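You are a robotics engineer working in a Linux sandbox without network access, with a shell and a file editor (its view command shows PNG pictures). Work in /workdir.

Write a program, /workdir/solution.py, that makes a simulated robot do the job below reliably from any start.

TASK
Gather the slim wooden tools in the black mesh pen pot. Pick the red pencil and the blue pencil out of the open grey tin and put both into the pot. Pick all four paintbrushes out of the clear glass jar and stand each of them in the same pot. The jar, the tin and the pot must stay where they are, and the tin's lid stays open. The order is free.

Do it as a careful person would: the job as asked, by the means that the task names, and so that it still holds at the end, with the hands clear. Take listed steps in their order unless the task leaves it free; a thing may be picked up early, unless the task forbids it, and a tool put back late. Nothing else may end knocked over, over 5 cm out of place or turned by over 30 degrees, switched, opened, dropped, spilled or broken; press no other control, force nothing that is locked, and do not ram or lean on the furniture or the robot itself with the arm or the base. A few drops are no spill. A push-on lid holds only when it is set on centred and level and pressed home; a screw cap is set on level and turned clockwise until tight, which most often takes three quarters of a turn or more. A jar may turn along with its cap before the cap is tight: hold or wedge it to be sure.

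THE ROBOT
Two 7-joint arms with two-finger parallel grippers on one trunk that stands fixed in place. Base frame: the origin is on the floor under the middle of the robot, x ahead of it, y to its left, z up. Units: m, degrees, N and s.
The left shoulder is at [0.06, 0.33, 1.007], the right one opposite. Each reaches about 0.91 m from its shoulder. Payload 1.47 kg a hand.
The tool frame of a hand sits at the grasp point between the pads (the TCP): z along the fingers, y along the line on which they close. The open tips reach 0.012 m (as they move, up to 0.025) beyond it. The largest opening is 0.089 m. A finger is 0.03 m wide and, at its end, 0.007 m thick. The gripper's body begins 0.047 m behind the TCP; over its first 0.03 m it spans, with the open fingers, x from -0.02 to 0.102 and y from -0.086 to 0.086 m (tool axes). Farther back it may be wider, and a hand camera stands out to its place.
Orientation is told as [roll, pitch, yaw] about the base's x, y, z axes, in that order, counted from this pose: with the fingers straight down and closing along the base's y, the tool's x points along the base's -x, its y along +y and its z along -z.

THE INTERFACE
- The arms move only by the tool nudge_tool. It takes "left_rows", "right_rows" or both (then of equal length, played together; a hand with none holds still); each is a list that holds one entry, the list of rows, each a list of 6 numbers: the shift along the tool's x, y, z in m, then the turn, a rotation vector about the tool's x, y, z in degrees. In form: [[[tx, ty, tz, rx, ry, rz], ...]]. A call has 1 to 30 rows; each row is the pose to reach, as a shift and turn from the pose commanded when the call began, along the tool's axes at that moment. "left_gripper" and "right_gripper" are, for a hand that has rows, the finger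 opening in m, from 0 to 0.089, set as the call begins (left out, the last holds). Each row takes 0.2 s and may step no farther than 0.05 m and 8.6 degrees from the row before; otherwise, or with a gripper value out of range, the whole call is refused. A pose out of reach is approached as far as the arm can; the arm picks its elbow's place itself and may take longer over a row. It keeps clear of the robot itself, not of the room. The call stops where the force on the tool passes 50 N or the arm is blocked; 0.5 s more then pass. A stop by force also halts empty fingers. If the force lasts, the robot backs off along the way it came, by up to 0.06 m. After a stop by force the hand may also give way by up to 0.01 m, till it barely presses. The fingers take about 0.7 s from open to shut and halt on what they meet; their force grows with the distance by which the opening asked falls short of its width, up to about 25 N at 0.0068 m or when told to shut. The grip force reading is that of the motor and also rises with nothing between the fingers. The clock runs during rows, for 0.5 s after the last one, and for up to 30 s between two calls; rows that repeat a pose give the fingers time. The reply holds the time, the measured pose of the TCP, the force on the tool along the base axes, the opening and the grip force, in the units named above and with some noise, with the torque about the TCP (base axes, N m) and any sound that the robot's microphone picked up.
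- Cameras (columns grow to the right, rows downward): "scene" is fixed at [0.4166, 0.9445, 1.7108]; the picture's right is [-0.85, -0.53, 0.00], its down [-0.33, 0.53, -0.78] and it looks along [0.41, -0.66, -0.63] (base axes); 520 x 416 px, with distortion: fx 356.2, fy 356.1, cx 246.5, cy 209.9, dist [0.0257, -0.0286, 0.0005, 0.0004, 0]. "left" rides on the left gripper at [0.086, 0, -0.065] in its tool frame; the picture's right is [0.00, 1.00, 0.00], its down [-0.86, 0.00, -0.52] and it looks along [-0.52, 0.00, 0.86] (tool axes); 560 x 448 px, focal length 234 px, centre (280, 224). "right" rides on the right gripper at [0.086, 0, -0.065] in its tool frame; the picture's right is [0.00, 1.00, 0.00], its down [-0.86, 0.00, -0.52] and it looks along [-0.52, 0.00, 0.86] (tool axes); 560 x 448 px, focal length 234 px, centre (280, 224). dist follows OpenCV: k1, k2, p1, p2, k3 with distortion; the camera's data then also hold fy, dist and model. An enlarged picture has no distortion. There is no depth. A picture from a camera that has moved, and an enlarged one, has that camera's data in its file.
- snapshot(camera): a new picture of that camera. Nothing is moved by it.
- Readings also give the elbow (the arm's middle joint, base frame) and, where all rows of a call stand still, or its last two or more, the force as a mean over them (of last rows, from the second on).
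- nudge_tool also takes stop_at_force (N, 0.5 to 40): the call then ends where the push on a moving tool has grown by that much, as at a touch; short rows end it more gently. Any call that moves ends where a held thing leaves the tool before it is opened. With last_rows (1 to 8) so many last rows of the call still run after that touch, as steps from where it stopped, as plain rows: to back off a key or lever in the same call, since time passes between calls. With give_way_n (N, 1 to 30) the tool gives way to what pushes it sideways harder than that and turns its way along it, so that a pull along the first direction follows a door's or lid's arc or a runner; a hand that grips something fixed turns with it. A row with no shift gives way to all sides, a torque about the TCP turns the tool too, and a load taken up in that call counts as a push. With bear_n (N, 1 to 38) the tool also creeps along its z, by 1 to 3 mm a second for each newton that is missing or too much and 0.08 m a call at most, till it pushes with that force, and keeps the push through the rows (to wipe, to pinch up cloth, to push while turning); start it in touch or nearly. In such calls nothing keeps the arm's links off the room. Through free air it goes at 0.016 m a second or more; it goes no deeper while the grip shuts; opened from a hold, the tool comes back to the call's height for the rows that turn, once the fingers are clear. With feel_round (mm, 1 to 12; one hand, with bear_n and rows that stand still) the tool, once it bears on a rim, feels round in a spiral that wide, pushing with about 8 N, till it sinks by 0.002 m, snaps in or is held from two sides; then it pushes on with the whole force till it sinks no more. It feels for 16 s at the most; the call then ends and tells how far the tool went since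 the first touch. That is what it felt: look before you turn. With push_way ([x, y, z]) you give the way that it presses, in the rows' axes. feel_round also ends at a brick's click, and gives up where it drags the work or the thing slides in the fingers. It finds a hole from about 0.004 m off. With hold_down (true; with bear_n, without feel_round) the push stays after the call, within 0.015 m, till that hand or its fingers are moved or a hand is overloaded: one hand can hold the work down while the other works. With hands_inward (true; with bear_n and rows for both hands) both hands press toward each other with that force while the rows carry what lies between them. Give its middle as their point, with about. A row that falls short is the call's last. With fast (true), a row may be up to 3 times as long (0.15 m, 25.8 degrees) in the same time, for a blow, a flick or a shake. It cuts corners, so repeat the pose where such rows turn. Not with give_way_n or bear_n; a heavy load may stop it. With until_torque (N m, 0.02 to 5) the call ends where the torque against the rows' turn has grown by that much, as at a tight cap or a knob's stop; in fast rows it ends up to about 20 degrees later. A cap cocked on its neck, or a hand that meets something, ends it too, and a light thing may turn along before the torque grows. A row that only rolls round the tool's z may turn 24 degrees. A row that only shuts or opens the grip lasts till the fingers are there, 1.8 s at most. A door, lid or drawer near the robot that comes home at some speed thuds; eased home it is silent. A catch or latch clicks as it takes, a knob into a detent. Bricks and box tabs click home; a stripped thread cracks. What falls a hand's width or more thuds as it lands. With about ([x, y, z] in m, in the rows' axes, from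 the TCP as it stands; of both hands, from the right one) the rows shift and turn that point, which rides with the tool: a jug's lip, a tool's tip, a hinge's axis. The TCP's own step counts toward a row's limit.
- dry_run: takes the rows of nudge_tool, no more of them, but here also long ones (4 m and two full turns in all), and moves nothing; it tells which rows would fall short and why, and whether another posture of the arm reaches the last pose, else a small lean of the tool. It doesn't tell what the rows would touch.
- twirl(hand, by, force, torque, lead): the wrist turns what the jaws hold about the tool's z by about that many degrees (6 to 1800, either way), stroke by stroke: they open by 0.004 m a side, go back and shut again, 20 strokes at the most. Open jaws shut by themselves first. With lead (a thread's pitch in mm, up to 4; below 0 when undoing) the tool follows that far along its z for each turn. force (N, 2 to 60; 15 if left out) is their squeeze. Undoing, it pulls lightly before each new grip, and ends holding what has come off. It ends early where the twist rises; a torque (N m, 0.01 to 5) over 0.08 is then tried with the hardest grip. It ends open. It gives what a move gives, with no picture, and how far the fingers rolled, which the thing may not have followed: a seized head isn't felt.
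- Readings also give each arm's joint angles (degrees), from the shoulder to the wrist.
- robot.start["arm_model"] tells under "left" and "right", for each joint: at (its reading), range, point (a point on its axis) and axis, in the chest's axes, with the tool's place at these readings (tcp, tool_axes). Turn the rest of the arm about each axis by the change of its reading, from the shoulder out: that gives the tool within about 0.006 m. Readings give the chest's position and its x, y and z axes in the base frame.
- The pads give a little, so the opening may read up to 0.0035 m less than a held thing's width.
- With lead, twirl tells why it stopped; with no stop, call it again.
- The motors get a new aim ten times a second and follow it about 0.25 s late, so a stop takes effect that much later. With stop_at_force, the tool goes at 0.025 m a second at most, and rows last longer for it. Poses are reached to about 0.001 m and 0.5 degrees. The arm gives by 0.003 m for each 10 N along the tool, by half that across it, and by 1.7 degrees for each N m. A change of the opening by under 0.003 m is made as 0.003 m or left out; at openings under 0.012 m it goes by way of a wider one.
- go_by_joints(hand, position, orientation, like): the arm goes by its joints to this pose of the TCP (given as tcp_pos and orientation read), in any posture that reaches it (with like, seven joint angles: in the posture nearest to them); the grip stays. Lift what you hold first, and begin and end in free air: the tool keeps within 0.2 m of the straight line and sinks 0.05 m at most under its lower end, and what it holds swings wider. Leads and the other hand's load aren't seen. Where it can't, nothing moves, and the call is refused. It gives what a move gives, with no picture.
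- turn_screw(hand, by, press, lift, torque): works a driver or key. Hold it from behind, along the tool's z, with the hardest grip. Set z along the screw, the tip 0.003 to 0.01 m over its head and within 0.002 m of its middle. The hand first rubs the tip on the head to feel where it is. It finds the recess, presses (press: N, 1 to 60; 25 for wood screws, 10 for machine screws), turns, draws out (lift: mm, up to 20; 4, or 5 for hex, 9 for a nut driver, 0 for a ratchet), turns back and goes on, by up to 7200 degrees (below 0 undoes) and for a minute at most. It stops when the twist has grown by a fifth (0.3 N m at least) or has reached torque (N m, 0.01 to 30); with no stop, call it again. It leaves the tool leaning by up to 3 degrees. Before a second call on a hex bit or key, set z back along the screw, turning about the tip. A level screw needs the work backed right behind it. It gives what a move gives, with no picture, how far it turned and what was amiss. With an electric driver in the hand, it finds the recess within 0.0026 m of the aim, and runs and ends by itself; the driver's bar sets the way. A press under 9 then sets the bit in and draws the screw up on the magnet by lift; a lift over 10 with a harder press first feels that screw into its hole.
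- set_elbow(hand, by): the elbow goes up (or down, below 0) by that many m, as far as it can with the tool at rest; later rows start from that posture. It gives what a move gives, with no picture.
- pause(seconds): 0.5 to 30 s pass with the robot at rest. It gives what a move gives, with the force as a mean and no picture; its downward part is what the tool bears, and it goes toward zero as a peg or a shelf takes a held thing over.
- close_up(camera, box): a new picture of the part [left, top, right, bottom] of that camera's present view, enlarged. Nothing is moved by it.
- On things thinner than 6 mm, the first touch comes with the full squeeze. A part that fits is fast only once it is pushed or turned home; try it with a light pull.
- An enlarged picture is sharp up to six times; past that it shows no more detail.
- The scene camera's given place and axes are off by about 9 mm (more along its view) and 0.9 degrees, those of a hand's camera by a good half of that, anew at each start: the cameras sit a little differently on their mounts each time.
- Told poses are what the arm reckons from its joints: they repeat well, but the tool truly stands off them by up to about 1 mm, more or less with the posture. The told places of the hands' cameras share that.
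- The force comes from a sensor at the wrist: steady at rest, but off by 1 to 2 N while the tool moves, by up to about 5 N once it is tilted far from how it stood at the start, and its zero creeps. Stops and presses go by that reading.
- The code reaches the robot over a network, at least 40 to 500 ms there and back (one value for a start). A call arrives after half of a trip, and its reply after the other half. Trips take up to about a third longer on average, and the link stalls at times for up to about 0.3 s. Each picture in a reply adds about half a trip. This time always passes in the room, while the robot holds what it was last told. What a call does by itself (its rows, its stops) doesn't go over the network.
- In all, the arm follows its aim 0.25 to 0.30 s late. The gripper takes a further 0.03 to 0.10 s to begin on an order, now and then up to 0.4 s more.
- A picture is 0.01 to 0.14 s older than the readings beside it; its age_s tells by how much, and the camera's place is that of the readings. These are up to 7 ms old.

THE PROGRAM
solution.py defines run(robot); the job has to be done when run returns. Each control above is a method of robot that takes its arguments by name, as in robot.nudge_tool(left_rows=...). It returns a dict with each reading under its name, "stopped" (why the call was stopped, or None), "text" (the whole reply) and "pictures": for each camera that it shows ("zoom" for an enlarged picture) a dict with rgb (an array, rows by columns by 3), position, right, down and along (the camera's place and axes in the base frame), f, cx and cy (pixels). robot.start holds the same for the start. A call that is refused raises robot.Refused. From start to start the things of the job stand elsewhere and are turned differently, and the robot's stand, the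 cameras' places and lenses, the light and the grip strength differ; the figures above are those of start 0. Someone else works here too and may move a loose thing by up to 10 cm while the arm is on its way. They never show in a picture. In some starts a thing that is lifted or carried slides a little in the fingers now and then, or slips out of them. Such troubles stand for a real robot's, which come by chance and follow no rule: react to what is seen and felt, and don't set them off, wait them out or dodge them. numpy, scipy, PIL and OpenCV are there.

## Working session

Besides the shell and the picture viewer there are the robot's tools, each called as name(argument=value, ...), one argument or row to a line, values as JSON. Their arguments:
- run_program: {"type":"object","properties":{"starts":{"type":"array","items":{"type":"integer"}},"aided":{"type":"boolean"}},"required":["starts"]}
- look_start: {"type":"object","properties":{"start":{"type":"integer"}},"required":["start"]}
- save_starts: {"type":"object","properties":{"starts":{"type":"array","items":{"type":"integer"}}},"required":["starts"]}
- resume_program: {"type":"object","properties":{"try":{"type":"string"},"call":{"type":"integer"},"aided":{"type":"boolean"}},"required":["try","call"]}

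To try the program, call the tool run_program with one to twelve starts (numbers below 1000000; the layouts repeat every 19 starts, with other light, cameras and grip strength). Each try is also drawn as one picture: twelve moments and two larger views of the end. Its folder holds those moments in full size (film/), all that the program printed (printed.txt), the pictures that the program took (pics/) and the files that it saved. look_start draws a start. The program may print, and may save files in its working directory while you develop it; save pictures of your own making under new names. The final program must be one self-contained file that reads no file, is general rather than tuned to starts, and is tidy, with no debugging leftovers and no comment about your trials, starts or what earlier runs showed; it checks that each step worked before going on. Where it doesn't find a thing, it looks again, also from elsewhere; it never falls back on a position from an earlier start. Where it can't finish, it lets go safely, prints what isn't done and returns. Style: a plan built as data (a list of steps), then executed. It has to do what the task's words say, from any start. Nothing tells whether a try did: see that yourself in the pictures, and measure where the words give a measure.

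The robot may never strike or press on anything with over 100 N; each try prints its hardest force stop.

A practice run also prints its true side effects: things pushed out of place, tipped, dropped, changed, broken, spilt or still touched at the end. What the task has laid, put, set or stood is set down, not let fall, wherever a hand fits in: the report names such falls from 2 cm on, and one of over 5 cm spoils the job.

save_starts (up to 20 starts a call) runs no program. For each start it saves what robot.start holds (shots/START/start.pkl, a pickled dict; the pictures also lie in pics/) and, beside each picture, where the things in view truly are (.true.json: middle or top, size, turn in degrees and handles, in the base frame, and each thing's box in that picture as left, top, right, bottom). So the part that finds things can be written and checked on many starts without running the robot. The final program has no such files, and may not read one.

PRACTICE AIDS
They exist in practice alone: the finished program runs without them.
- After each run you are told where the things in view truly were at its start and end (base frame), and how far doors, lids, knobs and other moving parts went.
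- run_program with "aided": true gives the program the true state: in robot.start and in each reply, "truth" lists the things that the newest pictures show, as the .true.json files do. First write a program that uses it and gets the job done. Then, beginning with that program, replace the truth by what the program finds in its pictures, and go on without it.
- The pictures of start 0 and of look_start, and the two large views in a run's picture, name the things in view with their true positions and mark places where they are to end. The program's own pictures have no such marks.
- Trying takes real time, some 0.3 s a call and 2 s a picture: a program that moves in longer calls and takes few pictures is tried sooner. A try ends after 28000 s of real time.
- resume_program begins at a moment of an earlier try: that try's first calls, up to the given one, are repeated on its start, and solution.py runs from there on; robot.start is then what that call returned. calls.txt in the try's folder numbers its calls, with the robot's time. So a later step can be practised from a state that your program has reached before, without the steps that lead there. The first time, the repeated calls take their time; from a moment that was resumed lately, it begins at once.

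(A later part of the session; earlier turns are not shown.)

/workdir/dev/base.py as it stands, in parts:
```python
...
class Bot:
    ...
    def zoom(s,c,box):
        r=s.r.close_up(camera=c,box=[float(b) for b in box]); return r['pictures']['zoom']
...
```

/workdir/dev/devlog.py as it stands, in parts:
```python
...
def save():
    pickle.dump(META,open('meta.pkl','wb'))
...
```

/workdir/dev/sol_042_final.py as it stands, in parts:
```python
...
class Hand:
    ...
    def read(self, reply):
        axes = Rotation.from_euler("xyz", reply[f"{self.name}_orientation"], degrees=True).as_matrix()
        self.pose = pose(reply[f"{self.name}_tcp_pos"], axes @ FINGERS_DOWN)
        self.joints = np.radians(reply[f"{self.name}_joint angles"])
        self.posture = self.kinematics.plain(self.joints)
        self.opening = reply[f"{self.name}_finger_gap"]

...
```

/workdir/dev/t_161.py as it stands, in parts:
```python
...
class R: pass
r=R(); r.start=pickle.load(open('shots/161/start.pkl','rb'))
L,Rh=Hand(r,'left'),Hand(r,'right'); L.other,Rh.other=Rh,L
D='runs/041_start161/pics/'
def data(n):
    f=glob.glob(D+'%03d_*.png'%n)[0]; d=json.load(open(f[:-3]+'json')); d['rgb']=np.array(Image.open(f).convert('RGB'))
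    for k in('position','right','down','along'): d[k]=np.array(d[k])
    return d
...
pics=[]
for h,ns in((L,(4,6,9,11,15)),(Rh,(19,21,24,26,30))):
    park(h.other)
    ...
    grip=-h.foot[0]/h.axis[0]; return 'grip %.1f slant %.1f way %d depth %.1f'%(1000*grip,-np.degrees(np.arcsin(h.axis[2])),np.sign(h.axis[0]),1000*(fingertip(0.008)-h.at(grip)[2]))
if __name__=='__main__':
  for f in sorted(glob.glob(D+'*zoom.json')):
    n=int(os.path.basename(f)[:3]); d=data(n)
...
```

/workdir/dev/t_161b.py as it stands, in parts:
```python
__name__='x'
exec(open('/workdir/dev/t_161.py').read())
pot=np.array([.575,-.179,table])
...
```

View /workdir/runs/043_start177/film.png

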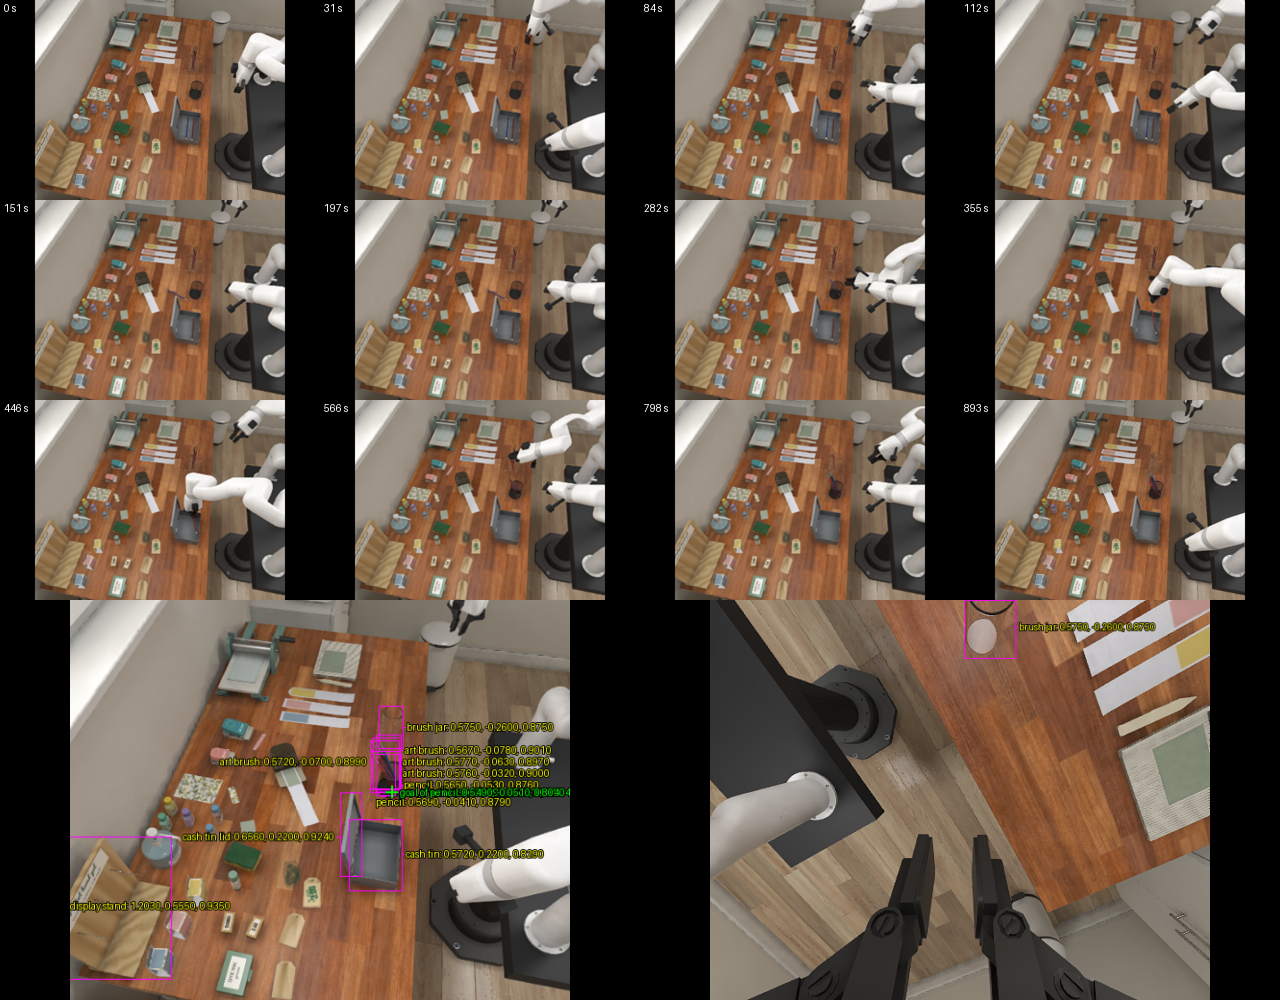

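run_program(
  starts=[179,180,181,182,183,184,185,186,187,188,189,190],
)

```text
start 179: the program ran to its end; ended at 714 s after 297 calls; force stops 0; side effects: none; picture: runs/044_start179/film.png
truly, at the start (base frame, m): art brush middle [0.581, -0.23, 0.926], turned -72.0 degrees; pen pot top [0.699, 0.101, 0.804], turned -95.0 degrees; display stand middle [1.203, 0.605, 0.935], turned -90.0 degrees; art brush middle [0.592, -0.224, 0.926], turned -40.0 degrees; art brush middle [0.597, -0.207, 0.926], turned 7.0 degrees; art brush middle [0.59, -0.197, 0.924], turned 4.0 degrees; pencil middle [0.572, 0.27, 0.806], turned -90.0 degrees; pencil middle [0.538, 0.27, 0.806], turned -90.0 degrees; cash tin lid middle [0.656, 0.27, 0.924], turned to 105.0 degrees (shut 0.0, open 105.0); cash tin middle [0.572, 0.27, 0.829], turned -90.0 degrees; pen pot middle [0.699, 0.101, 0.849], turned -95.0 degrees
truly, at the end (base frame, m): art brush middle [0.727, 0.111, 0.898], turned 24.0 degrees; pen pot top [0.697, 0.106, 0.804], turned -101.0 degrees; display stand middle [1.203, 0.605, 0.935], turned -90.0 degrees; art brush middle [0.73, 0.099, 0.901], turned 24.0 degrees; art brush middle [0.666, 0.099, 0.899], turned 172.0 degrees; art brush middle [0.724, 0.119, 0.897], turned 28.0 degrees; pencil middle [0.708, 0.118, 0.876], turned 30.0 degrees; pencil middle [0.705, 0.127, 0.879], turned 26.0 degrees; cash tin lid middle [0.656, 0.27, 0.924], turned to 105.0 degrees (shut 0.0, open 105.0); brush jar middle [0.575, -0.21, 0.875], turned -90.0 degrees; cash tin middle [0.572, 0.27, 0.829], turned -90.0 degrees
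truly, parts that move: cash tin lid turns from 0 (shut) to 105 (open) degrees: 105 at the start, 105 to 105 on the way, 105 at the end; tag topper punch lever turns from 0 (shut) to 11 (open) degrees: -0 at the start, -0 to -0 on the way, -0 at the end
Setback in trying to stand the fourth paintbrush in the pot: the pot or the held tool has moved

start 180: the program ran to its end; ended at 702 s after 289 calls; force stops 0; side effects: none; picture: runs/044_start180/film.png
truly, at the start (base frame, m): art brush middle [0.681, -0.23, 0.926], turned -72.0 degrees; pen pot top [0.575, -0.178, 0.804], turned -170.0 degrees; display stand middle [1.334, 0.611, 0.935], turned -94.0 degrees; art brush middle [0.692, -0.224, 0.926], turned -40.0 degrees; art brush middle [0.697, -0.207, 0.926], turned 7.0 degrees; art brush middle [0.69, -0.197, 0.924], turned 4.0 degrees; pencil middle [0.672, 0.27, 0.806], turned -90.0 degrees; pencil middle [0.638, 0.27, 0.806], turned -90.0 degrees
truly, at the end (base frame, m): art brush middle [0.604, -0.179, 0.897], turned 2.0 degrees; pen pot top [0.575, -0.178, 0.804], turned -170.0 degrees; display stand middle [1.334, 0.611, 0.935], turned -94.0 degrees; art brush middle [0.604, -0.186, 0.897], turned -4.0 degrees; art brush middle [0.601, -0.195, 0.9], turned -7.0 degrees; art brush middle [0.599, -0.203, 0.902], turned -14.0 degrees; pencil middle [0.591, -0.172, 0.876], turned 5.0 degrees; pencil middle [0.592, -0.163, 0.879], turned -4.0 degrees
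truly, parts that move: cash tin lid turns from 0 (shut) to 105 (open) degrees: 105 at the start, 105 to 105 on the way, 105 at the end; tag topper punch lever turns from 0 (shut) to 11 (open) degrees: -0 at the start, -0 to -0 on the way, -0 at the end

start 181: the program ran to its end; ended at 4862 s after 2114 calls; force stops 0; side effects: none; picture: runs/044_start181/film.png
truly, at the start (base frame, m): art brush middle [0.631, -0.23, 0.926], turned -72.0 degrees; pen pot top [0.747, 0.133, 0.804], turned 175.0 degrees; display stand middle [1.251, 0.586, 0.935], turned -109.0 degrees; art brush middle [0.642, -0.224, 0.926], turned -40.0 degrees; art brush middle [0.647, -0.207, 0.926], turned 7.0 degrees; art brush middle [0.64, -0.197, 0.924], turned 4.0 degrees; pencil middle [0.622, 0.27, 0.806], turned -90.0 degrees; pencil middle [0.588, 0.27, 0.806], turned -90.0 degrees; cash tin lid middle [0.706, 0.27, 0.924], turned to 105.0 degrees (shut 0.0, open 105.0)
truly, at the end (base frame, m): art brush middle [0.777, 0.131, 0.897], turned 10.0 degrees; pen pot top [0.747, 0.133, 0.804], turned 175.0 degrees; display stand middle [1.251, 0.586, 0.935], turned -109.0 degrees; art brush middle [0.673, 0.085, 0.804], turned 84.0 degrees; art brush middle [0.771, 0.151, 0.899], turned 17.0 degrees; art brush middle [0.777, 0.124, 0.9], turned 6.0 degrees; pencil middle [0.763, 0.135, 0.876], turned 14.0 degrees; pencil middle [0.762, 0.142, 0.876], turned 14.0 degrees; cash tin lid middle [0.703, 0.269, 0.924], turned to 105.0 degrees (shut 0.0, open 105.0); cash tin middle [0.619, 0.271, 0.829], turned -92.0 degrees; brush jar middle [0.625, -0.21, 0.875], turned -90.0 degrees
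truly, parts that move: cash tin lid turns from 0 (shut) to 105 (open) degrees: 105 at the start, 105 to 105 on the way, 105 at the end; tag topper punch lever turns from 0 (shut) to 11 (open) degrees: -0 at the start, -0 to -0 on the way, -0 at the end; circle punch lever turns from 0 (shut) to 11 (open) degrees: -0 at the start, -0 to -0 on the way, -0 at the end
and the fourth paintbrush in the pot: it is not seen
Setback in trying to stand the fourth paintbrush in the pot: there was no room to take the black brush
Setback in trying to stand the fourth paintbrush in the pot: there was no room to take the black brush
Setback in trying to stand the fourth paintbrush in the pot: it is not seen
Setback in trying to stand the fourth paintbrush in the pot: there was no room to take the black brush
Setback in trying to stand the fourth paintbrush in the pot: it is not seen
Setback in trying to stand the fourth paintbrush in the pot: it is not seen
Setback in trying to stand the fourth paintbrush in the pot: there was no room to take the black brush
Setback in trying to stand the fourth paintbrush in the pot: it is not seen
Setback in trying to stand the fourth paintbrush in the pot: it is not seen
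Setback in trying to stand the fourth paintbrush in the pot: it is not seen
Setback in trying to stand the fourth paintbrush in the pot: it is not seen
Setback in trying to stand the fourth paintbrush in the pot: it is not seen
Setback in trying to stand the fourth paintbrush in the pot: it is not seen
Setback in trying to stand the fourth paintbrush in the pot: it is not seen
Setback in trying to see all six tools stand in the pot: it is not seen
Setback in trying to see all six tools stand in the pot: it is not seen
Setback in trying to see all six tools stand in the pot: it is not seen
Setback in trying to see all six tools stand in the pot: it is not seen
Setback in trying to see all six tools stand in the pot: it is not seen
Setback in trying to see all six tools stand in the pot: it is not seen
Setback in trying to see all six tools stand in the pot: it is not seen
Setback in trying to see all six tools stand in the pot: it is not seen
Setback in trying to see all six tools stand in the pot: it is not seen
Setback in trying to see all six tools stand in the pot: it is not seen
Setback in trying to see all six tools stand in the pot: it is not seen
Setback in trying to see all six tools stand in the pot: it is not seen
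Setback in trying to see all six tools stand in the pot: it is not seen
Setback in trying to see all six tools stand in the pot: it is not seen
Setback in trying to see all six tools stand in the pot: the right hand finds no places to look from
Setback in trying to see all six tools stand in the pot: it is not seen
Not done: stand the fourth paintbrush in the pot
Not done: see all six tools stand in the pot

start 182: the program ran to its end; ended at 718 s after 286 calls; force stops 0; side effects: none; picture: runs/044_start182/film.png
truly, at the start (base frame, m): art brush middle [0.581, -0.23, 0.926], turned -72.0 degrees; pen pot top [0.547, 0.039, 0.804], turned -68.0 degrees; display stand middle [1.169, 0.624, 0.935], turned 92.0 degrees; art brush middle [0.592, -0.224, 0.926], turned -40.0 degrees; art brush middle [0.597, -0.207, 0.926], turned 7.0 degrees; art brush middle [0.59, -0.197, 0.924], turned 4.0 degrees; pencil middle [0.572, 0.27, 0.806], turned -90.0 degrees; pencil middle [0.538, 0.27, 0.806], turned -90.0 degrees; pen pot middle [0.547, 0.039, 0.849], turned -68.0 degrees; brush jar middle [0.575, -0.21, 0.875], turned -90.0 degrees; cash tin lid middle [0.656, 0.27, 0.924], turned to 105.0 degrees (shut 0.0, open 105.0); cash tin middle [0.572, 0.27, 0.829], turned -90.0 degrees
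truly, at the end (base frame, m): art brush middle [0.576, 0.05, 0.897], turned 8.0 degrees; pen pot top [0.547, 0.039, 0.804], turned -68.0 degrees; display stand middle [1.169, 0.624, 0.935], turned 92.0 degrees; art brush middle [0.572, 0.058, 0.898], turned 11.0 degrees; art brush middle [0.568, 0.064, 0.901], turned 19.0 degrees; art brush middle [0.577, 0.028, 0.9], turned 3.0 degrees; pencil middle [0.563, 0.04, 0.876], turned 7.0 degrees; pencil middle [0.564, 0.033, 0.876], turned 7.0 degrees; cash tin lid middle [0.656, 0.27, 0.924], turned to 105.0 degrees (shut 0.0, open 105.0); brush jar middle [0.575, -0.21, 0.875], turned -90.0 degrees; cash tin middle [0.572, 0.27, 0.829], turned -90.0 degrees
truly, parts that move: cash tin lid turns from 0 (shut) to 105 (open) degrees: 105 at the start, 105 to 105 on the way, 105 at the end; tag topper punch lever turns from 0 (shut) to 11 (open) degrees: -0 at the start, -0 to -0 on the way, -0 at the end

start 183: the program ran to its end; ended at 844 s after 334 calls; force stops 0; side effects: none; picture: runs/044_start183/film.png
truly, at the start (base frame, m): art brush middle [0.631, -0.23, 0.926], turned -72.0 degrees; pen pot top [0.696, -0.087, 0.804], turned 100.0 degrees; display stand middle [1.253, 0.605, 0.935], turned -90.0 degrees; art brush middle [0.642, -0.224, 0.926], turned -40.0 degrees; art brush middle [0.647, -0.207, 0.926], turned 7.0 degrees; art brush middle [0.64, -0.197, 0.924], turned 4.0 degrees; pencil middle [0.622, 0.27, 0.806], turned -90.0 degrees; pencil middle [0.588, 0.27, 0.806], turned -90.0 degrees
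truly, at the end (base frame, m): art brush middle [0.705, -0.116, 0.897], turned -62.0 degrees; pen pot top [0.696, -0.087, 0.804], turned 100.0 degrees; display stand middle [1.253, 0.605, 0.935], turned -90.0 degrees; art brush middle [0.723, -0.103, 0.899], turned -59.0 degrees; art brush middle [0.696, -0.119, 0.9], turned -62.0 degrees; art brush middle [0.685, -0.055, 0.901], turned 70.0 degrees; pencil middle [0.704, -0.101, 0.876], turned -57.0 degrees; pencil middle [0.71, -0.098, 0.876], turned -58.0 degrees; cash tin lid middle [0.706, 0.27, 0.924], turned to 105.0 degrees (shut 0.0, open 105.0); brush jar middle [0.625, -0.21, 0.875], turned -90.0 degrees; cash tin middle [0.622, 0.27, 0.829], turned -90.0 degrees
truly, parts that move: cash tin lid turns from 0 (shut) to 105 (open) degrees: 105 at the start, 105 to 105 on the way, 105 at the end; tag topper punch lever turns from 0 (shut) to 11 (open) degrees: -0 at the start, -0 to -0 on the way, -0 at the end
Setback in trying to put the second pencil into the pot: the left hand did not get there (stopped in row 14 (left hand): the held thing left the tool; the commanded pose is now the measured one)

start 184: the program ran to its end; ended at 676 s after 279 calls; force stops 0; side effects: none; picture: runs/044_start184/film.png
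truly, at the start (base frame, m): art brush middle [0.631, -0.28, 0.926], turned -72.0 degrees; pen pot top [0.547, -0.095, 0.804], turned -77.0 degrees; display stand middle [1.253, 0.555, 0.935], turned -90.0 degrees; art brush middle [0.642, -0.274, 0.926], turned -40.0 degrees; art brush middle [0.647, -0.257, 0.926], turned 7.0 degrees; art brush middle [0.64, -0.247, 0.924], turned 4.0 degrees; pencil middle [0.622, 0.22, 0.806], turned -90.0 degrees; pencil middle [0.588, 0.22, 0.806], turned -90.0 degrees; pen pot middle [0.547, -0.095, 0.849], turned -77.0 degrees; cash tin lid middle [0.706, 0.22, 0.924], turned to 105.0 degrees (shut 0.0, open 105.0)
truly, at the end (base frame, m): art brush middle [0.578, -0.097, 0.899], turned 15.0 degrees; pen pot top [0.547, -0.095, 0.804], turned -77.0 degrees; display stand middle [1.253, 0.555, 0.935], turned -90.0 degrees; art brush middle [0.579, -0.104, 0.9], turned 8.0 degrees; art brush middle [0.571, -0.073, 0.9], turned 13.0 degrees; art brush middle [0.56, -0.065, 0.899], turned 38.0 degrees; pencil middle [0.564, -0.093, 0.876], turned 17.0 degrees; pencil middle [0.561, -0.083, 0.877], turned 12.0 degrees; brush jar middle [0.625, -0.26, 0.875], turned -90.0 degrees; cash tin lid middle [0.706, 0.22, 0.924], turned to 105.0 degrees (shut 0.0, open 105.0)
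truly, parts that move: cash tin lid turns from 0 (shut) to 105 (open) degrees: 105 at the start, 105 to 105 on the way, 105 at the end; tag topper punch lever turns from 0 (shut) to 11 (open) degrees: -0 at the start, -0 to -0 on the way, -0 at the end

start 185: the program ran to its end; ended at 787 s after 301 calls; force stops 0; side effects: none; picture: runs/044_start185/film.png
truly, at the start (base frame, m): art brush middle [0.681, -0.18, 0.926], turned -72.0 degrees; pen pot top [0.741, 0.126, 0.804], turned 138.0 degrees; display stand middle [1.309, 0.63, 0.935], turned -86.0 degrees; art brush middle [0.692, -0.174, 0.926], turned -40.0 degrees; art brush middle [0.697, -0.157, 0.926], turned 7.0 degrees; art brush middle [0.69, -0.147, 0.924], turned 4.0 degrees; pencil middle [0.672, 0.32, 0.806], turned -90.0 degrees; pencil middle [0.638, 0.32, 0.806], turned -90.0 degrees
truly, at the end (base frame, m): art brush middle [0.769, 0.138, 0.897], turned 35.0 degrees; pen pot top [0.741, 0.126, 0.804], turned 138.0 degrees; display stand middle [1.309, 0.63, 0.935], turned -86.0 degrees; art brush middle [0.773, 0.129, 0.9], turned 35.0 degrees; art brush middle [0.752, 0.159, 0.902], turned 37.0 degrees; art brush middle [0.727, 0.099, 0.899], turned -94.0 degrees; pencil middle [0.754, 0.135, 0.876], turned 39.0 degrees; pencil middle [0.75, 0.141, 0.876], turned 39.0 degrees; cash tin lid middle [0.756, 0.32, 0.924], turned to 105.0 degrees (shut 0.0, open 105.0)
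truly, parts that move: cash tin lid turns from 0 (shut) to 105 (open) degrees: 105 at the start, 105 to 105 on the way, 105 at the end; tag topper punch lever turns from 0 (shut) to 11 (open) degrees: -0 at the start, -0 to -0 on the way, -0 at the end

start 186: the program ran to its end; ended at 690 s after 281 calls; force stops 0; side effects: none; picture: runs/044_start186/film.png
truly, at the start (base frame, m): art brush middle [0.631, -0.23, 0.926], turned -72.0 degrees; pen pot top [0.628, 0.108, 0.804], turned 155.0 degrees; display stand middle [1.253, 0.605, 0.935], turned -90.0 degrees; art brush middle [0.642, -0.224, 0.926], turned -40.0 degrees; art brush middle [0.647, -0.207, 0.926], turned 7.0 degrees; art brush middle [0.64, -0.197, 0.924], turned 4.0 degrees; pencil middle [0.622, 0.27, 0.806], turned -90.0 degrees; pencil middle [0.588, 0.27, 0.806], turned -90.0 degrees; pen pot middle [0.628, 0.108, 0.849], turned 155.0 degrees; cash tin lid middle [0.706, 0.27, 0.924], turned to 105.0 degrees (shut 0.0, open 105.0)
truly, at the end (base frame, m): art brush middle [0.654, 0.126, 0.897], turned 14.0 degrees; pen pot top [0.628, 0.108, 0.804], turned 155.0 degrees; display stand middle [1.253, 0.605, 0.935], turned -90.0 degrees; art brush middle [0.649, 0.133, 0.9], turned 18.0 degrees; art brush middle [0.659, 0.103, 0.898], turned 16.0 degrees; art brush middle [0.659, 0.096, 0.901], turned 7.0 degrees; pencil middle [0.645, 0.107, 0.876], turned 15.0 degrees; pencil middle [0.642, 0.115, 0.876], turned 14.0 degrees; cash tin lid middle [0.706, 0.27, 0.924], turned to 105.0 degrees (shut 0.0, open 105.0); brush jar middle [0.625, -0.21, 0.875], turned -90.0 degrees; cash tin middle [0.622, 0.27, 0.829], turned -90.0 degrees
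truly, parts that move: cash tin lid turns from 0 (shut) to 105 (open) degrees: 105 at the start, 105 to 105 on the way, 105 at the end; tag topper punch lever turns from 0 (shut) to 11 (open) degrees: -0 at the start, -0 to -0 on the way, -0 at the end

start 187: the program ran to its end; ended at 798 s after 278 calls; force stops 0; side effects: none; picture: runs/044_start187/film.png
truly, at the start (base frame, m): art brush middle [0.581, -0.18, 0.926], turned -72.0 degrees; pen pot top [0.524, -0.017, 0.804], turned -73.0 degrees; display stand middle [1.167, 0.635, 0.935], turned 89.0 degrees; art brush middle [0.592, -0.174, 0.926], turned -40.0 degrees; art brush middle [0.597, -0.157, 0.926], turned 7.0 degrees; art brush middle [0.59, -0.147, 0.924], turned 4.0 degrees; pencil middle [0.572, 0.32, 0.806], turned -90.0 degrees; pencil middle [0.538, 0.32, 0.806], turned -90.0 degrees; pen pot middle [0.524, -0.017, 0.849], turned -73.0 degrees; brush jar middle [0.575, -0.16, 0.875], turned -90.0 degrees; cash tin lid middle [0.656, 0.32, 0.924], turned to 105.0 degrees (shut 0.0, open 105.0)
truly, at the end (base frame, m): art brush middle [0.554, -0.014, 0.896], turned 12.0 degrees; pen pot top [0.524, -0.017, 0.804], turned -73.0 degrees; display stand middle [1.167, 0.635, 0.935], turned 89.0 degrees; art brush middle [0.555, -0.021, 0.898], turned 7.0 degrees; art brush middle [0.553, -0.03, 0.901], turned 5.0 degrees; art brush middle [0.547, 0.008, 0.9], turned 14.0 degrees; pencil middle [0.539, -0.011, 0.876], turned 15.0 degrees; pencil middle [0.537, -0.003, 0.877], turned 15.0 degrees; cash tin lid middle [0.656, 0.32, 0.924], turned to 105.0 degrees (shut 0.0, open 105.0); cash tin middle [0.572, 0.32, 0.829], turned -90.0 degrees
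truly, parts that move: cash tin lid turns from 0 (shut) to 105 (open) degrees: 105 at the start, 105 to 105 on the way, 105 at the end; tag topper punch lever turns from 0 (shut) to 11 (open) degrees: -0 at the start, -0 to -0 on the way, -0 at the end

start 188: the program ran to its end; ended at 685 s after 292 calls; force stops 0; side effects: none; picture: runs/044_start188/film.png
truly, at the start (base frame, m): art brush middle [0.581, -0.23, 0.926], turned -72.0 degrees; pen pot top [0.612, -0.044, 0.804], turned -100.0 degrees; display stand middle [1.203, 0.605, 0.935], turned -90.0 degrees; art brush middle [0.592, -0.224, 0.926], turned -40.0 degrees; art brush middle [0.597, -0.207, 0.926], turned 7.0 degrees; art brush middle [0.59, -0.197, 0.924], turned 4.0 degrees; pencil middle [0.572, 0.27, 0.806], turned -90.0 degrees; pencil middle [0.538, 0.27, 0.806], turned -90.0 degrees; brush jar middle [0.575, -0.21, 0.875], turned -90.0 degrees; cash tin lid middle [0.656, 0.27, 0.924], turned to 105.0 degrees (shut 0.0, open 105.0)
truly, at the end (base frame, m): art brush middle [0.643, -0.051, 0.898], turned 5.0 degrees; pen pot top [0.612, -0.044, 0.804], turned -100.0 degrees; display stand middle [1.203, 0.605, 0.935], turned -90.0 degrees; art brush middle [0.639, -0.029, 0.898], turned 7.0 degrees; art brush middle [0.634, -0.021, 0.901], turned 14.0 degrees; art brush middle [0.641, -0.059, 0.901], turned 1.0 degrees; pencil middle [0.628, -0.046, 0.876], turned 9.0 degrees; pencil middle [0.627, -0.038, 0.876], turned 7.0 degrees; cash tin lid middle [0.656, 0.27, 0.924], turned to 105.0 degrees (shut 0.0, open 105.0); brush jar middle [0.575, -0.21, 0.875], turned -90.0 degrees; cash tin middle [0.572, 0.27, 0.829], turned -90.0 degrees
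truly, parts that move: cash tin lid turns from 0 (shut) to 105 (open) degrees: 105 at the start, 105 to 105 on the way, 105 at the end; tag topper punch lever turns from 0 (shut) to 11 (open) degrees: -0 at the start, -0 to -0 on the way, -0 at the end

start 189: the program ran to its end; ended at 716 s after 284 calls; force stops 0; side effects: none; picture: runs/044_start189/film.png
truly, at the start (base frame, m): art brush middle [0.631, -0.23, 0.926], turned -72.0 degrees; pen pot top [0.671, 0.062, 0.804], turned 151.0 degrees; display stand middle [1.22, 0.599, 0.935], turned 87.0 degrees; art brush middle [0.642, -0.224, 0.926], turned -40.0 degrees; art brush middle [0.647, -0.207, 0.926], turned 7.0 degrees; art brush middle [0.64, -0.197, 0.924], turned 4.0 degrees; pencil middle [0.622, 0.27, 0.806], turned -90.0 degrees; pencil middle [0.588, 0.27, 0.806], turned -90.0 degrees; brush jar middle [0.625, -0.21, 0.875], turned -90.0 degrees; cash tin lid middle [0.706, 0.27, 0.924], turned to 105.0 degrees (shut 0.0, open 105.0); pen pot middle [0.671, 0.062, 0.849], turned 151.0 degrees; cash tin middle [0.622, 0.27, 0.829], turned -90.0 degrees
truly, at the end (base frame, m): art brush middle [0.702, 0.065, 0.898], turned 21.0 degrees; pen pot top [0.671, 0.062, 0.804], turned 151.0 degrees; display stand middle [1.22, 0.599, 0.935], turned 87.0 degrees; art brush middle [0.704, 0.056, 0.901], turned 27.0 degrees; art brush middle [0.684, 0.093, 0.9], turned 38.0 degrees; art brush middle [0.693, 0.087, 0.902], turned 10.0 degrees; pencil middle [0.686, 0.066, 0.876], turned 26.0 degrees; pencil middle [0.684, 0.073, 0.876], turned 25.0 degrees; cash tin lid middle [0.706, 0.27, 0.924], turned to 105.0 degrees (shut 0.0, open 105.0); brush jar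 middle [0.625, -0.21, 0.875], turned -90.0 degrees; cash tin middle [0.622, 0.27, 0.829], turned -90.0 degrees
truly, parts that move: cash tin lid turns from 0 (shut) to 105 (open) degrees: 105 at the start, 105 to 105 on the way, 105 at the end; tag topper punch lever turns from 0 (shut) to 11 (open) degrees: -0 at the start, -0 to -0 on the way, -0 at the end

start 190: the program ran to its end; ended at 657 s after 289 calls; force stops 0; side effects: none; picture: runs/044_start190/film.png
truly, at the start (base frame, m): art brush middle [0.681, -0.28, 0.926], turned -72.0 degrees; pen pot top [0.579, -0.202, 0.804], turned 10.0 degrees; display stand middle [1.288, 0.561, 0.935], turned 101.0 degrees; art brush middle [0.692, -0.274, 0.926], turned -40.0 degrees; art brush middle [0.697, -0.257, 0.926], turned 7.0 degrees; art brush middle [0.69, -0.246, 0.924], turned 4.0 degrees; pencil middle [0.672, 0.22, 0.806], turned -90.0 degrees; pencil middle [0.638, 0.22, 0.806], turned -90.0 degrees; pen pot middle [0.579, -0.202, 0.849], turned 10.0 degrees
truly, at the end (base frame, m): art brush middle [0.608, -0.209, 0.897], turned -5.0 degrees; pen pot top [0.579, -0.202, 0.804], turned 10.0 degrees; display stand middle [1.288, 0.561, 0.935], turned 101.0 degrees; art brush middle [0.606, -0.217, 0.899], turned -10.0 degrees; art brush middle [0.602, -0.225, 0.901], turned -12.0 degrees; art brush middle [0.608, -0.187, 0.9], turned -3.0 degrees; pencil middle [0.595, -0.201, 0.876], turned -2.0 degrees; pencil middle [0.596, -0.194, 0.876], turned -2.0 degrees; pen pot middle [0.579, -0.202, 0.849], turned 10.0 degrees; brush jar middle [0.675, -0.26, 0.875], turned -90.0 degrees
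truly, parts that move: cash tin lid turns from 0 (shut) to 105 (open) degrees: 105 at the start, 105 to 105 on the way, 105 at the end; tag topper punch lever turns from 0 (shut) to 11 (open) degrees: -0 at the start, -0 to -0 on the way, -0 at the end
```

```bash
cd /workdir; head -12 runs/044_start181/printed.txt; ls runs/044_start181/film; awk 'NR>=225 && NR<=420' runs/044_start181/calls.txt | sed 's/ s nudge_tool/n/; s/ s close_up/C/; s/ s set_elbow/E/' | paste - - - - - - - - - -
```

```text
Setback in trying to stand the second paintbrush in the pot: the black brush has been moved
Setback in trying to stand the second paintbrush in the pot: the right hand did not get there (stopped in row 20 (right hand): the held thing left the tool; the commanded pose is now the measured one)
Setback in trying to stand the second paintbrush in the pot: the left hand did not get there (stopped in row 1 (right hand): the held thing left the tool; the commanded pose is now the measured one)
Setback in trying to stand the fourth paintbrush in the pot: there was no room to take the black brush
Setback in trying to stand the fourth paintbrush in the pot: it is not seen
Setback in trying to stand the fourth paintbrush in the pot: there was no room to take the black brush
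Setback in trying to stand the fourth paintbrush in the pot: there was no room to take the black brush
Setback in trying to stand the fourth paintbrush in the pot: it is not seen
Setback in trying to stand the fourth paintbrush in the pot: there was no room to take the black brush
Setback in trying to stand the fourth paintbrush in the pot: it is not seen
Setback in trying to stand the fourth paintbrush in the pot: it is not seen
Setback in trying to stand the fourth paintbrush in the pot: there was no room to take the black brush
00_0s.png
01_93s.png
02_215s.png
03_479s.png
04_937s.png
05_1292s.png
06_1595s.png
07_2177s.png
08_2984s.png
09_3668s.png
10_4287s.png
11_4862s.png
225 562.7C	226 562.8C	227 570.1n	228 571.6E	229 576.7n	230 579.7n	231 583.3n	232 583.4C	233 586.1n	234 587.3E
235 587.4C	236 592.5n	237 592.6C	238 592.8C	239 600.1n	240 600.9n	241 601.0C	242 604.1n	243 604.3C	244 608.5n
245 608.6C	246 608.8C	247 614.2n	248 615.6n	249 616.8E	250 621.9n	251 623.0n	252 626.9n	253 627.0C	254 630.5n
255 630.7C	256 634.2n	257 634.4C	258 634.5C	259 647.2n	260 652.2n	261 654.1n	262 658.9n	263 660.7n	264 660.8C
265 662.6n	266 662.7C	267 665.7n	268 667.6n	269 671.6n	270 677.3n	271 679.0n	272 679.1C	273 679.2C	274 682.0n
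275 682.1C	276 682.2C	277 687.3n	278 691.9n	279 695.6n	280 695.7C	281 695.8C	282 698.1n	283 702.3n	284 707.3n
285 708.2n	286 708.3C	287 712.0n	288 712.1C	289 717.2n	290 718.9n	291 719.0C	292 719.1C	293 726.9n	294 727.0C
295 729.5n	296 729.6C	297 734.7n	298 734.8C	299 734.9C	300 740.9n	301 742.3n	302 743.7E	303 748.9n	304 750.0n
305 753.8n	306 753.9C	307 758.2n	308 758.3C	309 761.4n	310 761.5C	311 761.6C	312 767.2n	313 767.3C	314 770.8n
315 770.9C	316 774.4n	317 774.5C	318 774.6C	319 785.7n	320 788.7n	321 788.8C	322 791.1n	323 791.2C	324 794.7n
325 796.6n	326 799.8n	327 805.4n	328 810.1n	329 810.2C	330 810.4C	331 813.0n	332 813.1C	333 813.3C	334 818.2n
335 822.9n	336 826.5n	337 826.6C	338 826.8C	339 829.0n	340 833.2n	341 836.5n	342 836.6C	343 839.1n	344 839.2C
345 844.5n	346 847.4n	347 847.5C	348 847.6C	349 856.0n	350 861.0n	351 864.1n	352 867.7n	353 867.9C	354 870.6n
355 871.8E	356 871.9C	357 877.0n	358 877.1C	359 877.2C	360 882.7n	361 884.1n	362 889.2n	363 890.3n	364 894.1n
365 894.2C	366 898.5n	367 898.6C	368 901.7n	369 901.8C	370 902.0C	371 907.5n	372 907.6C	373 911.1n	374 911.2C
375 914.8n	376 914.9C	377 915.0C	378 921.6n	379 925.2n	380 927.0n	381 932.8n	382 936.8n	383 941.4n	384 946.0n
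385 951.9n	386 955.9n	387 960.0n	388 960.1C	389 965.3n	390 965.4C	391 967.9n	392 968.0C	393 968.2C	394 976.5n
395 981.6n	396 984.2n	397 988.3n	398 988.4C	399 990.7n	400 990.8C	401 995.9n	402 997.2E	403 997.3C	404 997.4C
405 1003.0n	406 1004.4n	407 1005.9E	408 1011.0n	409 1012.4n	410 1016.6n	411 1016.7C	412 1021.8n	413 1023.0n	414 1023.1C
415 1026.9n	416 1027.0C	417 1027.2C	418 1031.5n	419 1031.6C	420 1036.6n				
```

View /workdir/runs/044_start181/film.png

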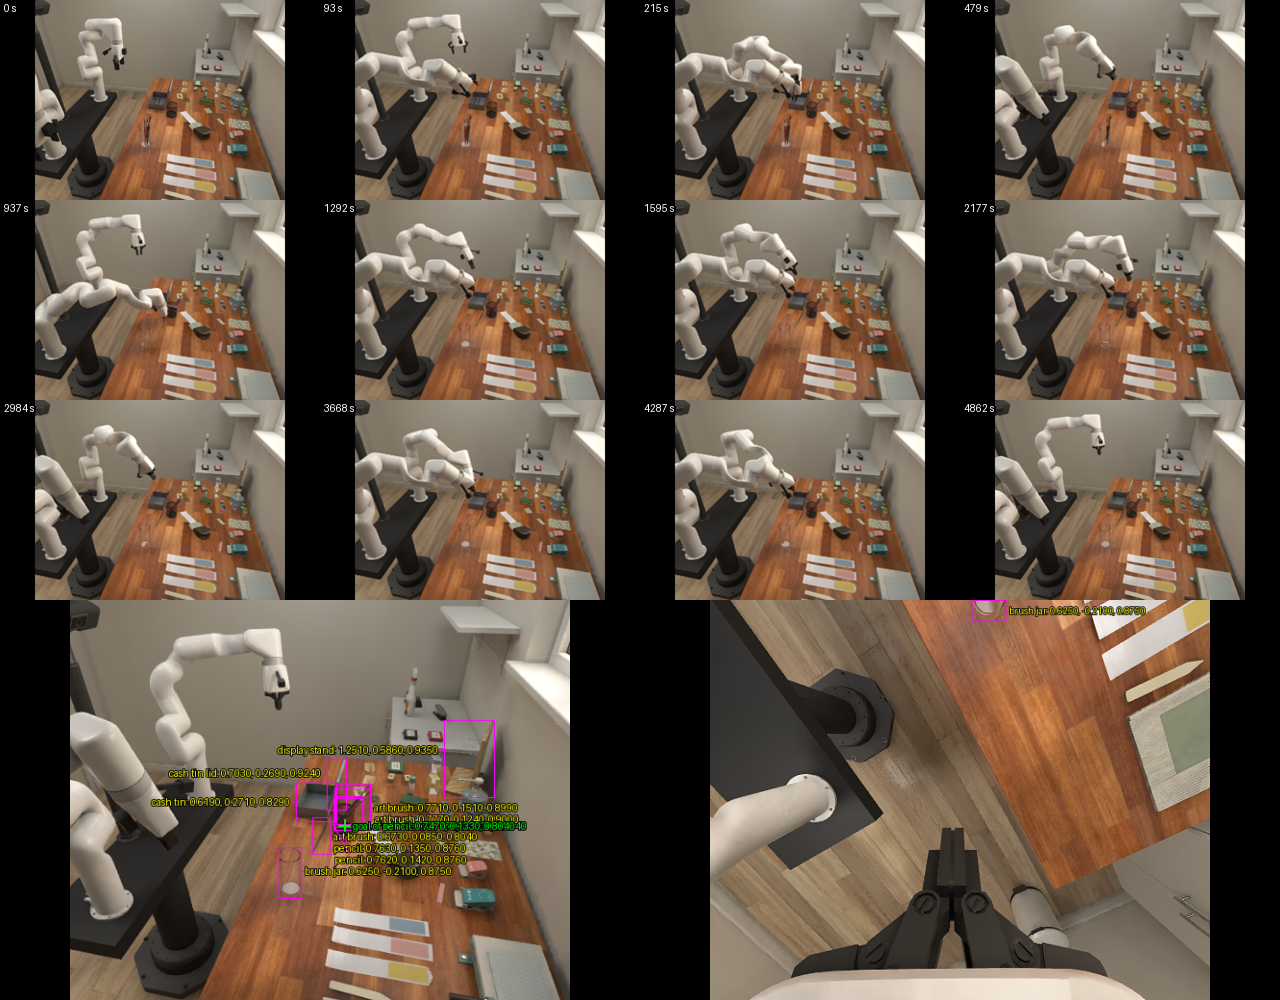

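save_starts(
  starts=[181],
)

```text
shots/181: start.pkl, pics/000_scene.true.json, pics/000_right.true.json, pics/000_left.true.json
```

```bash
cd /workdir && cat > dev/t_181.py <<'EOF'
s=open('/workdir/dev/t_161.py').read().split("if __name__")[0].replace('shots/161','shots/181').replace('041_start161','044_start181')
sv=sorted(int(f.split('/')[-1][:3]) for f in __import__('glob').glob('/workdir/runs/044_start181/pics/0[0-9][0-9]_[lr]*.png') if not f.split('/')[-1].startswith('000'))
s=s.replace('((L,(4,6,9,11,15)),(Rh,(19,21,24,26,30)))','((L,%s),(Rh,%s))'%(sv[:5],sv[5:10]))
exec(s)
NS=sorted(int(os.path.basename(f).split('_')[0]) for f in glob.glob(D+'*zoom.json'))
calls=[l.split() for l in open('runs/044_start181/calls.txt')]
CU=[(int(c[0]),float(c[1])) for c in calls if c[3]=='close_up']
EOF
cat > dev/t_181a.py <<'EOF'
exec(open('/workdir/dev/t_181.py').read())
from PIL import ImageDraw
print(len(NS),len(CU))
sel=[(n,c) for n,c in zip(NS,CU) if 895<c[1]<1200]
print([(n,c[0]) for n,c in sel])
sel=[x for x in sel if 0<1]
W,H=280,224
k=8
sheet=Image.new('RGB',(W*k,H*((len(sel)+k-1)//k)))
for i,(n,c) in enumerate(sel):
    im=Image.fromarray(data(n)['rgb']); im.thumbnail((W,H)); sheet.paste(im,((i%k)*W,(i//k)*H)); ImageDraw.Draw(sheet).text(((i%k)*W+4,(i//k)*H+4),'%d c%d t%.0f'%(n,*c),fill='yellow')
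sheet.save('dev/m.png')
EOF
python3 dev/t_181a.py
```

```text
0.8004593622981013
823 823
[(414, 367), (416, 369), (417, 370), (419, 372), (421, 374), (423, 376), (424, 377), (436, 388), (438, 390), (440, 392), (441, 393), (447, 398), (449, 400), (452, 403), (453, 404), (460, 411), (463, 414), (465, 416), (466, 417), (468, 419), (471, 422), (474, 424), (475, 425), (478, 428), (481, 431), (483, 433), (484, 434), (486, 436), (488, 438), (491, 441), (492, 442), (498, 447), (500, 449), (502, 451), (503, 452), (510, 459), (512, 461), (515, 464), (516, 465), (518, 467), (520, 469), (523, 472), (524, 473)]
```

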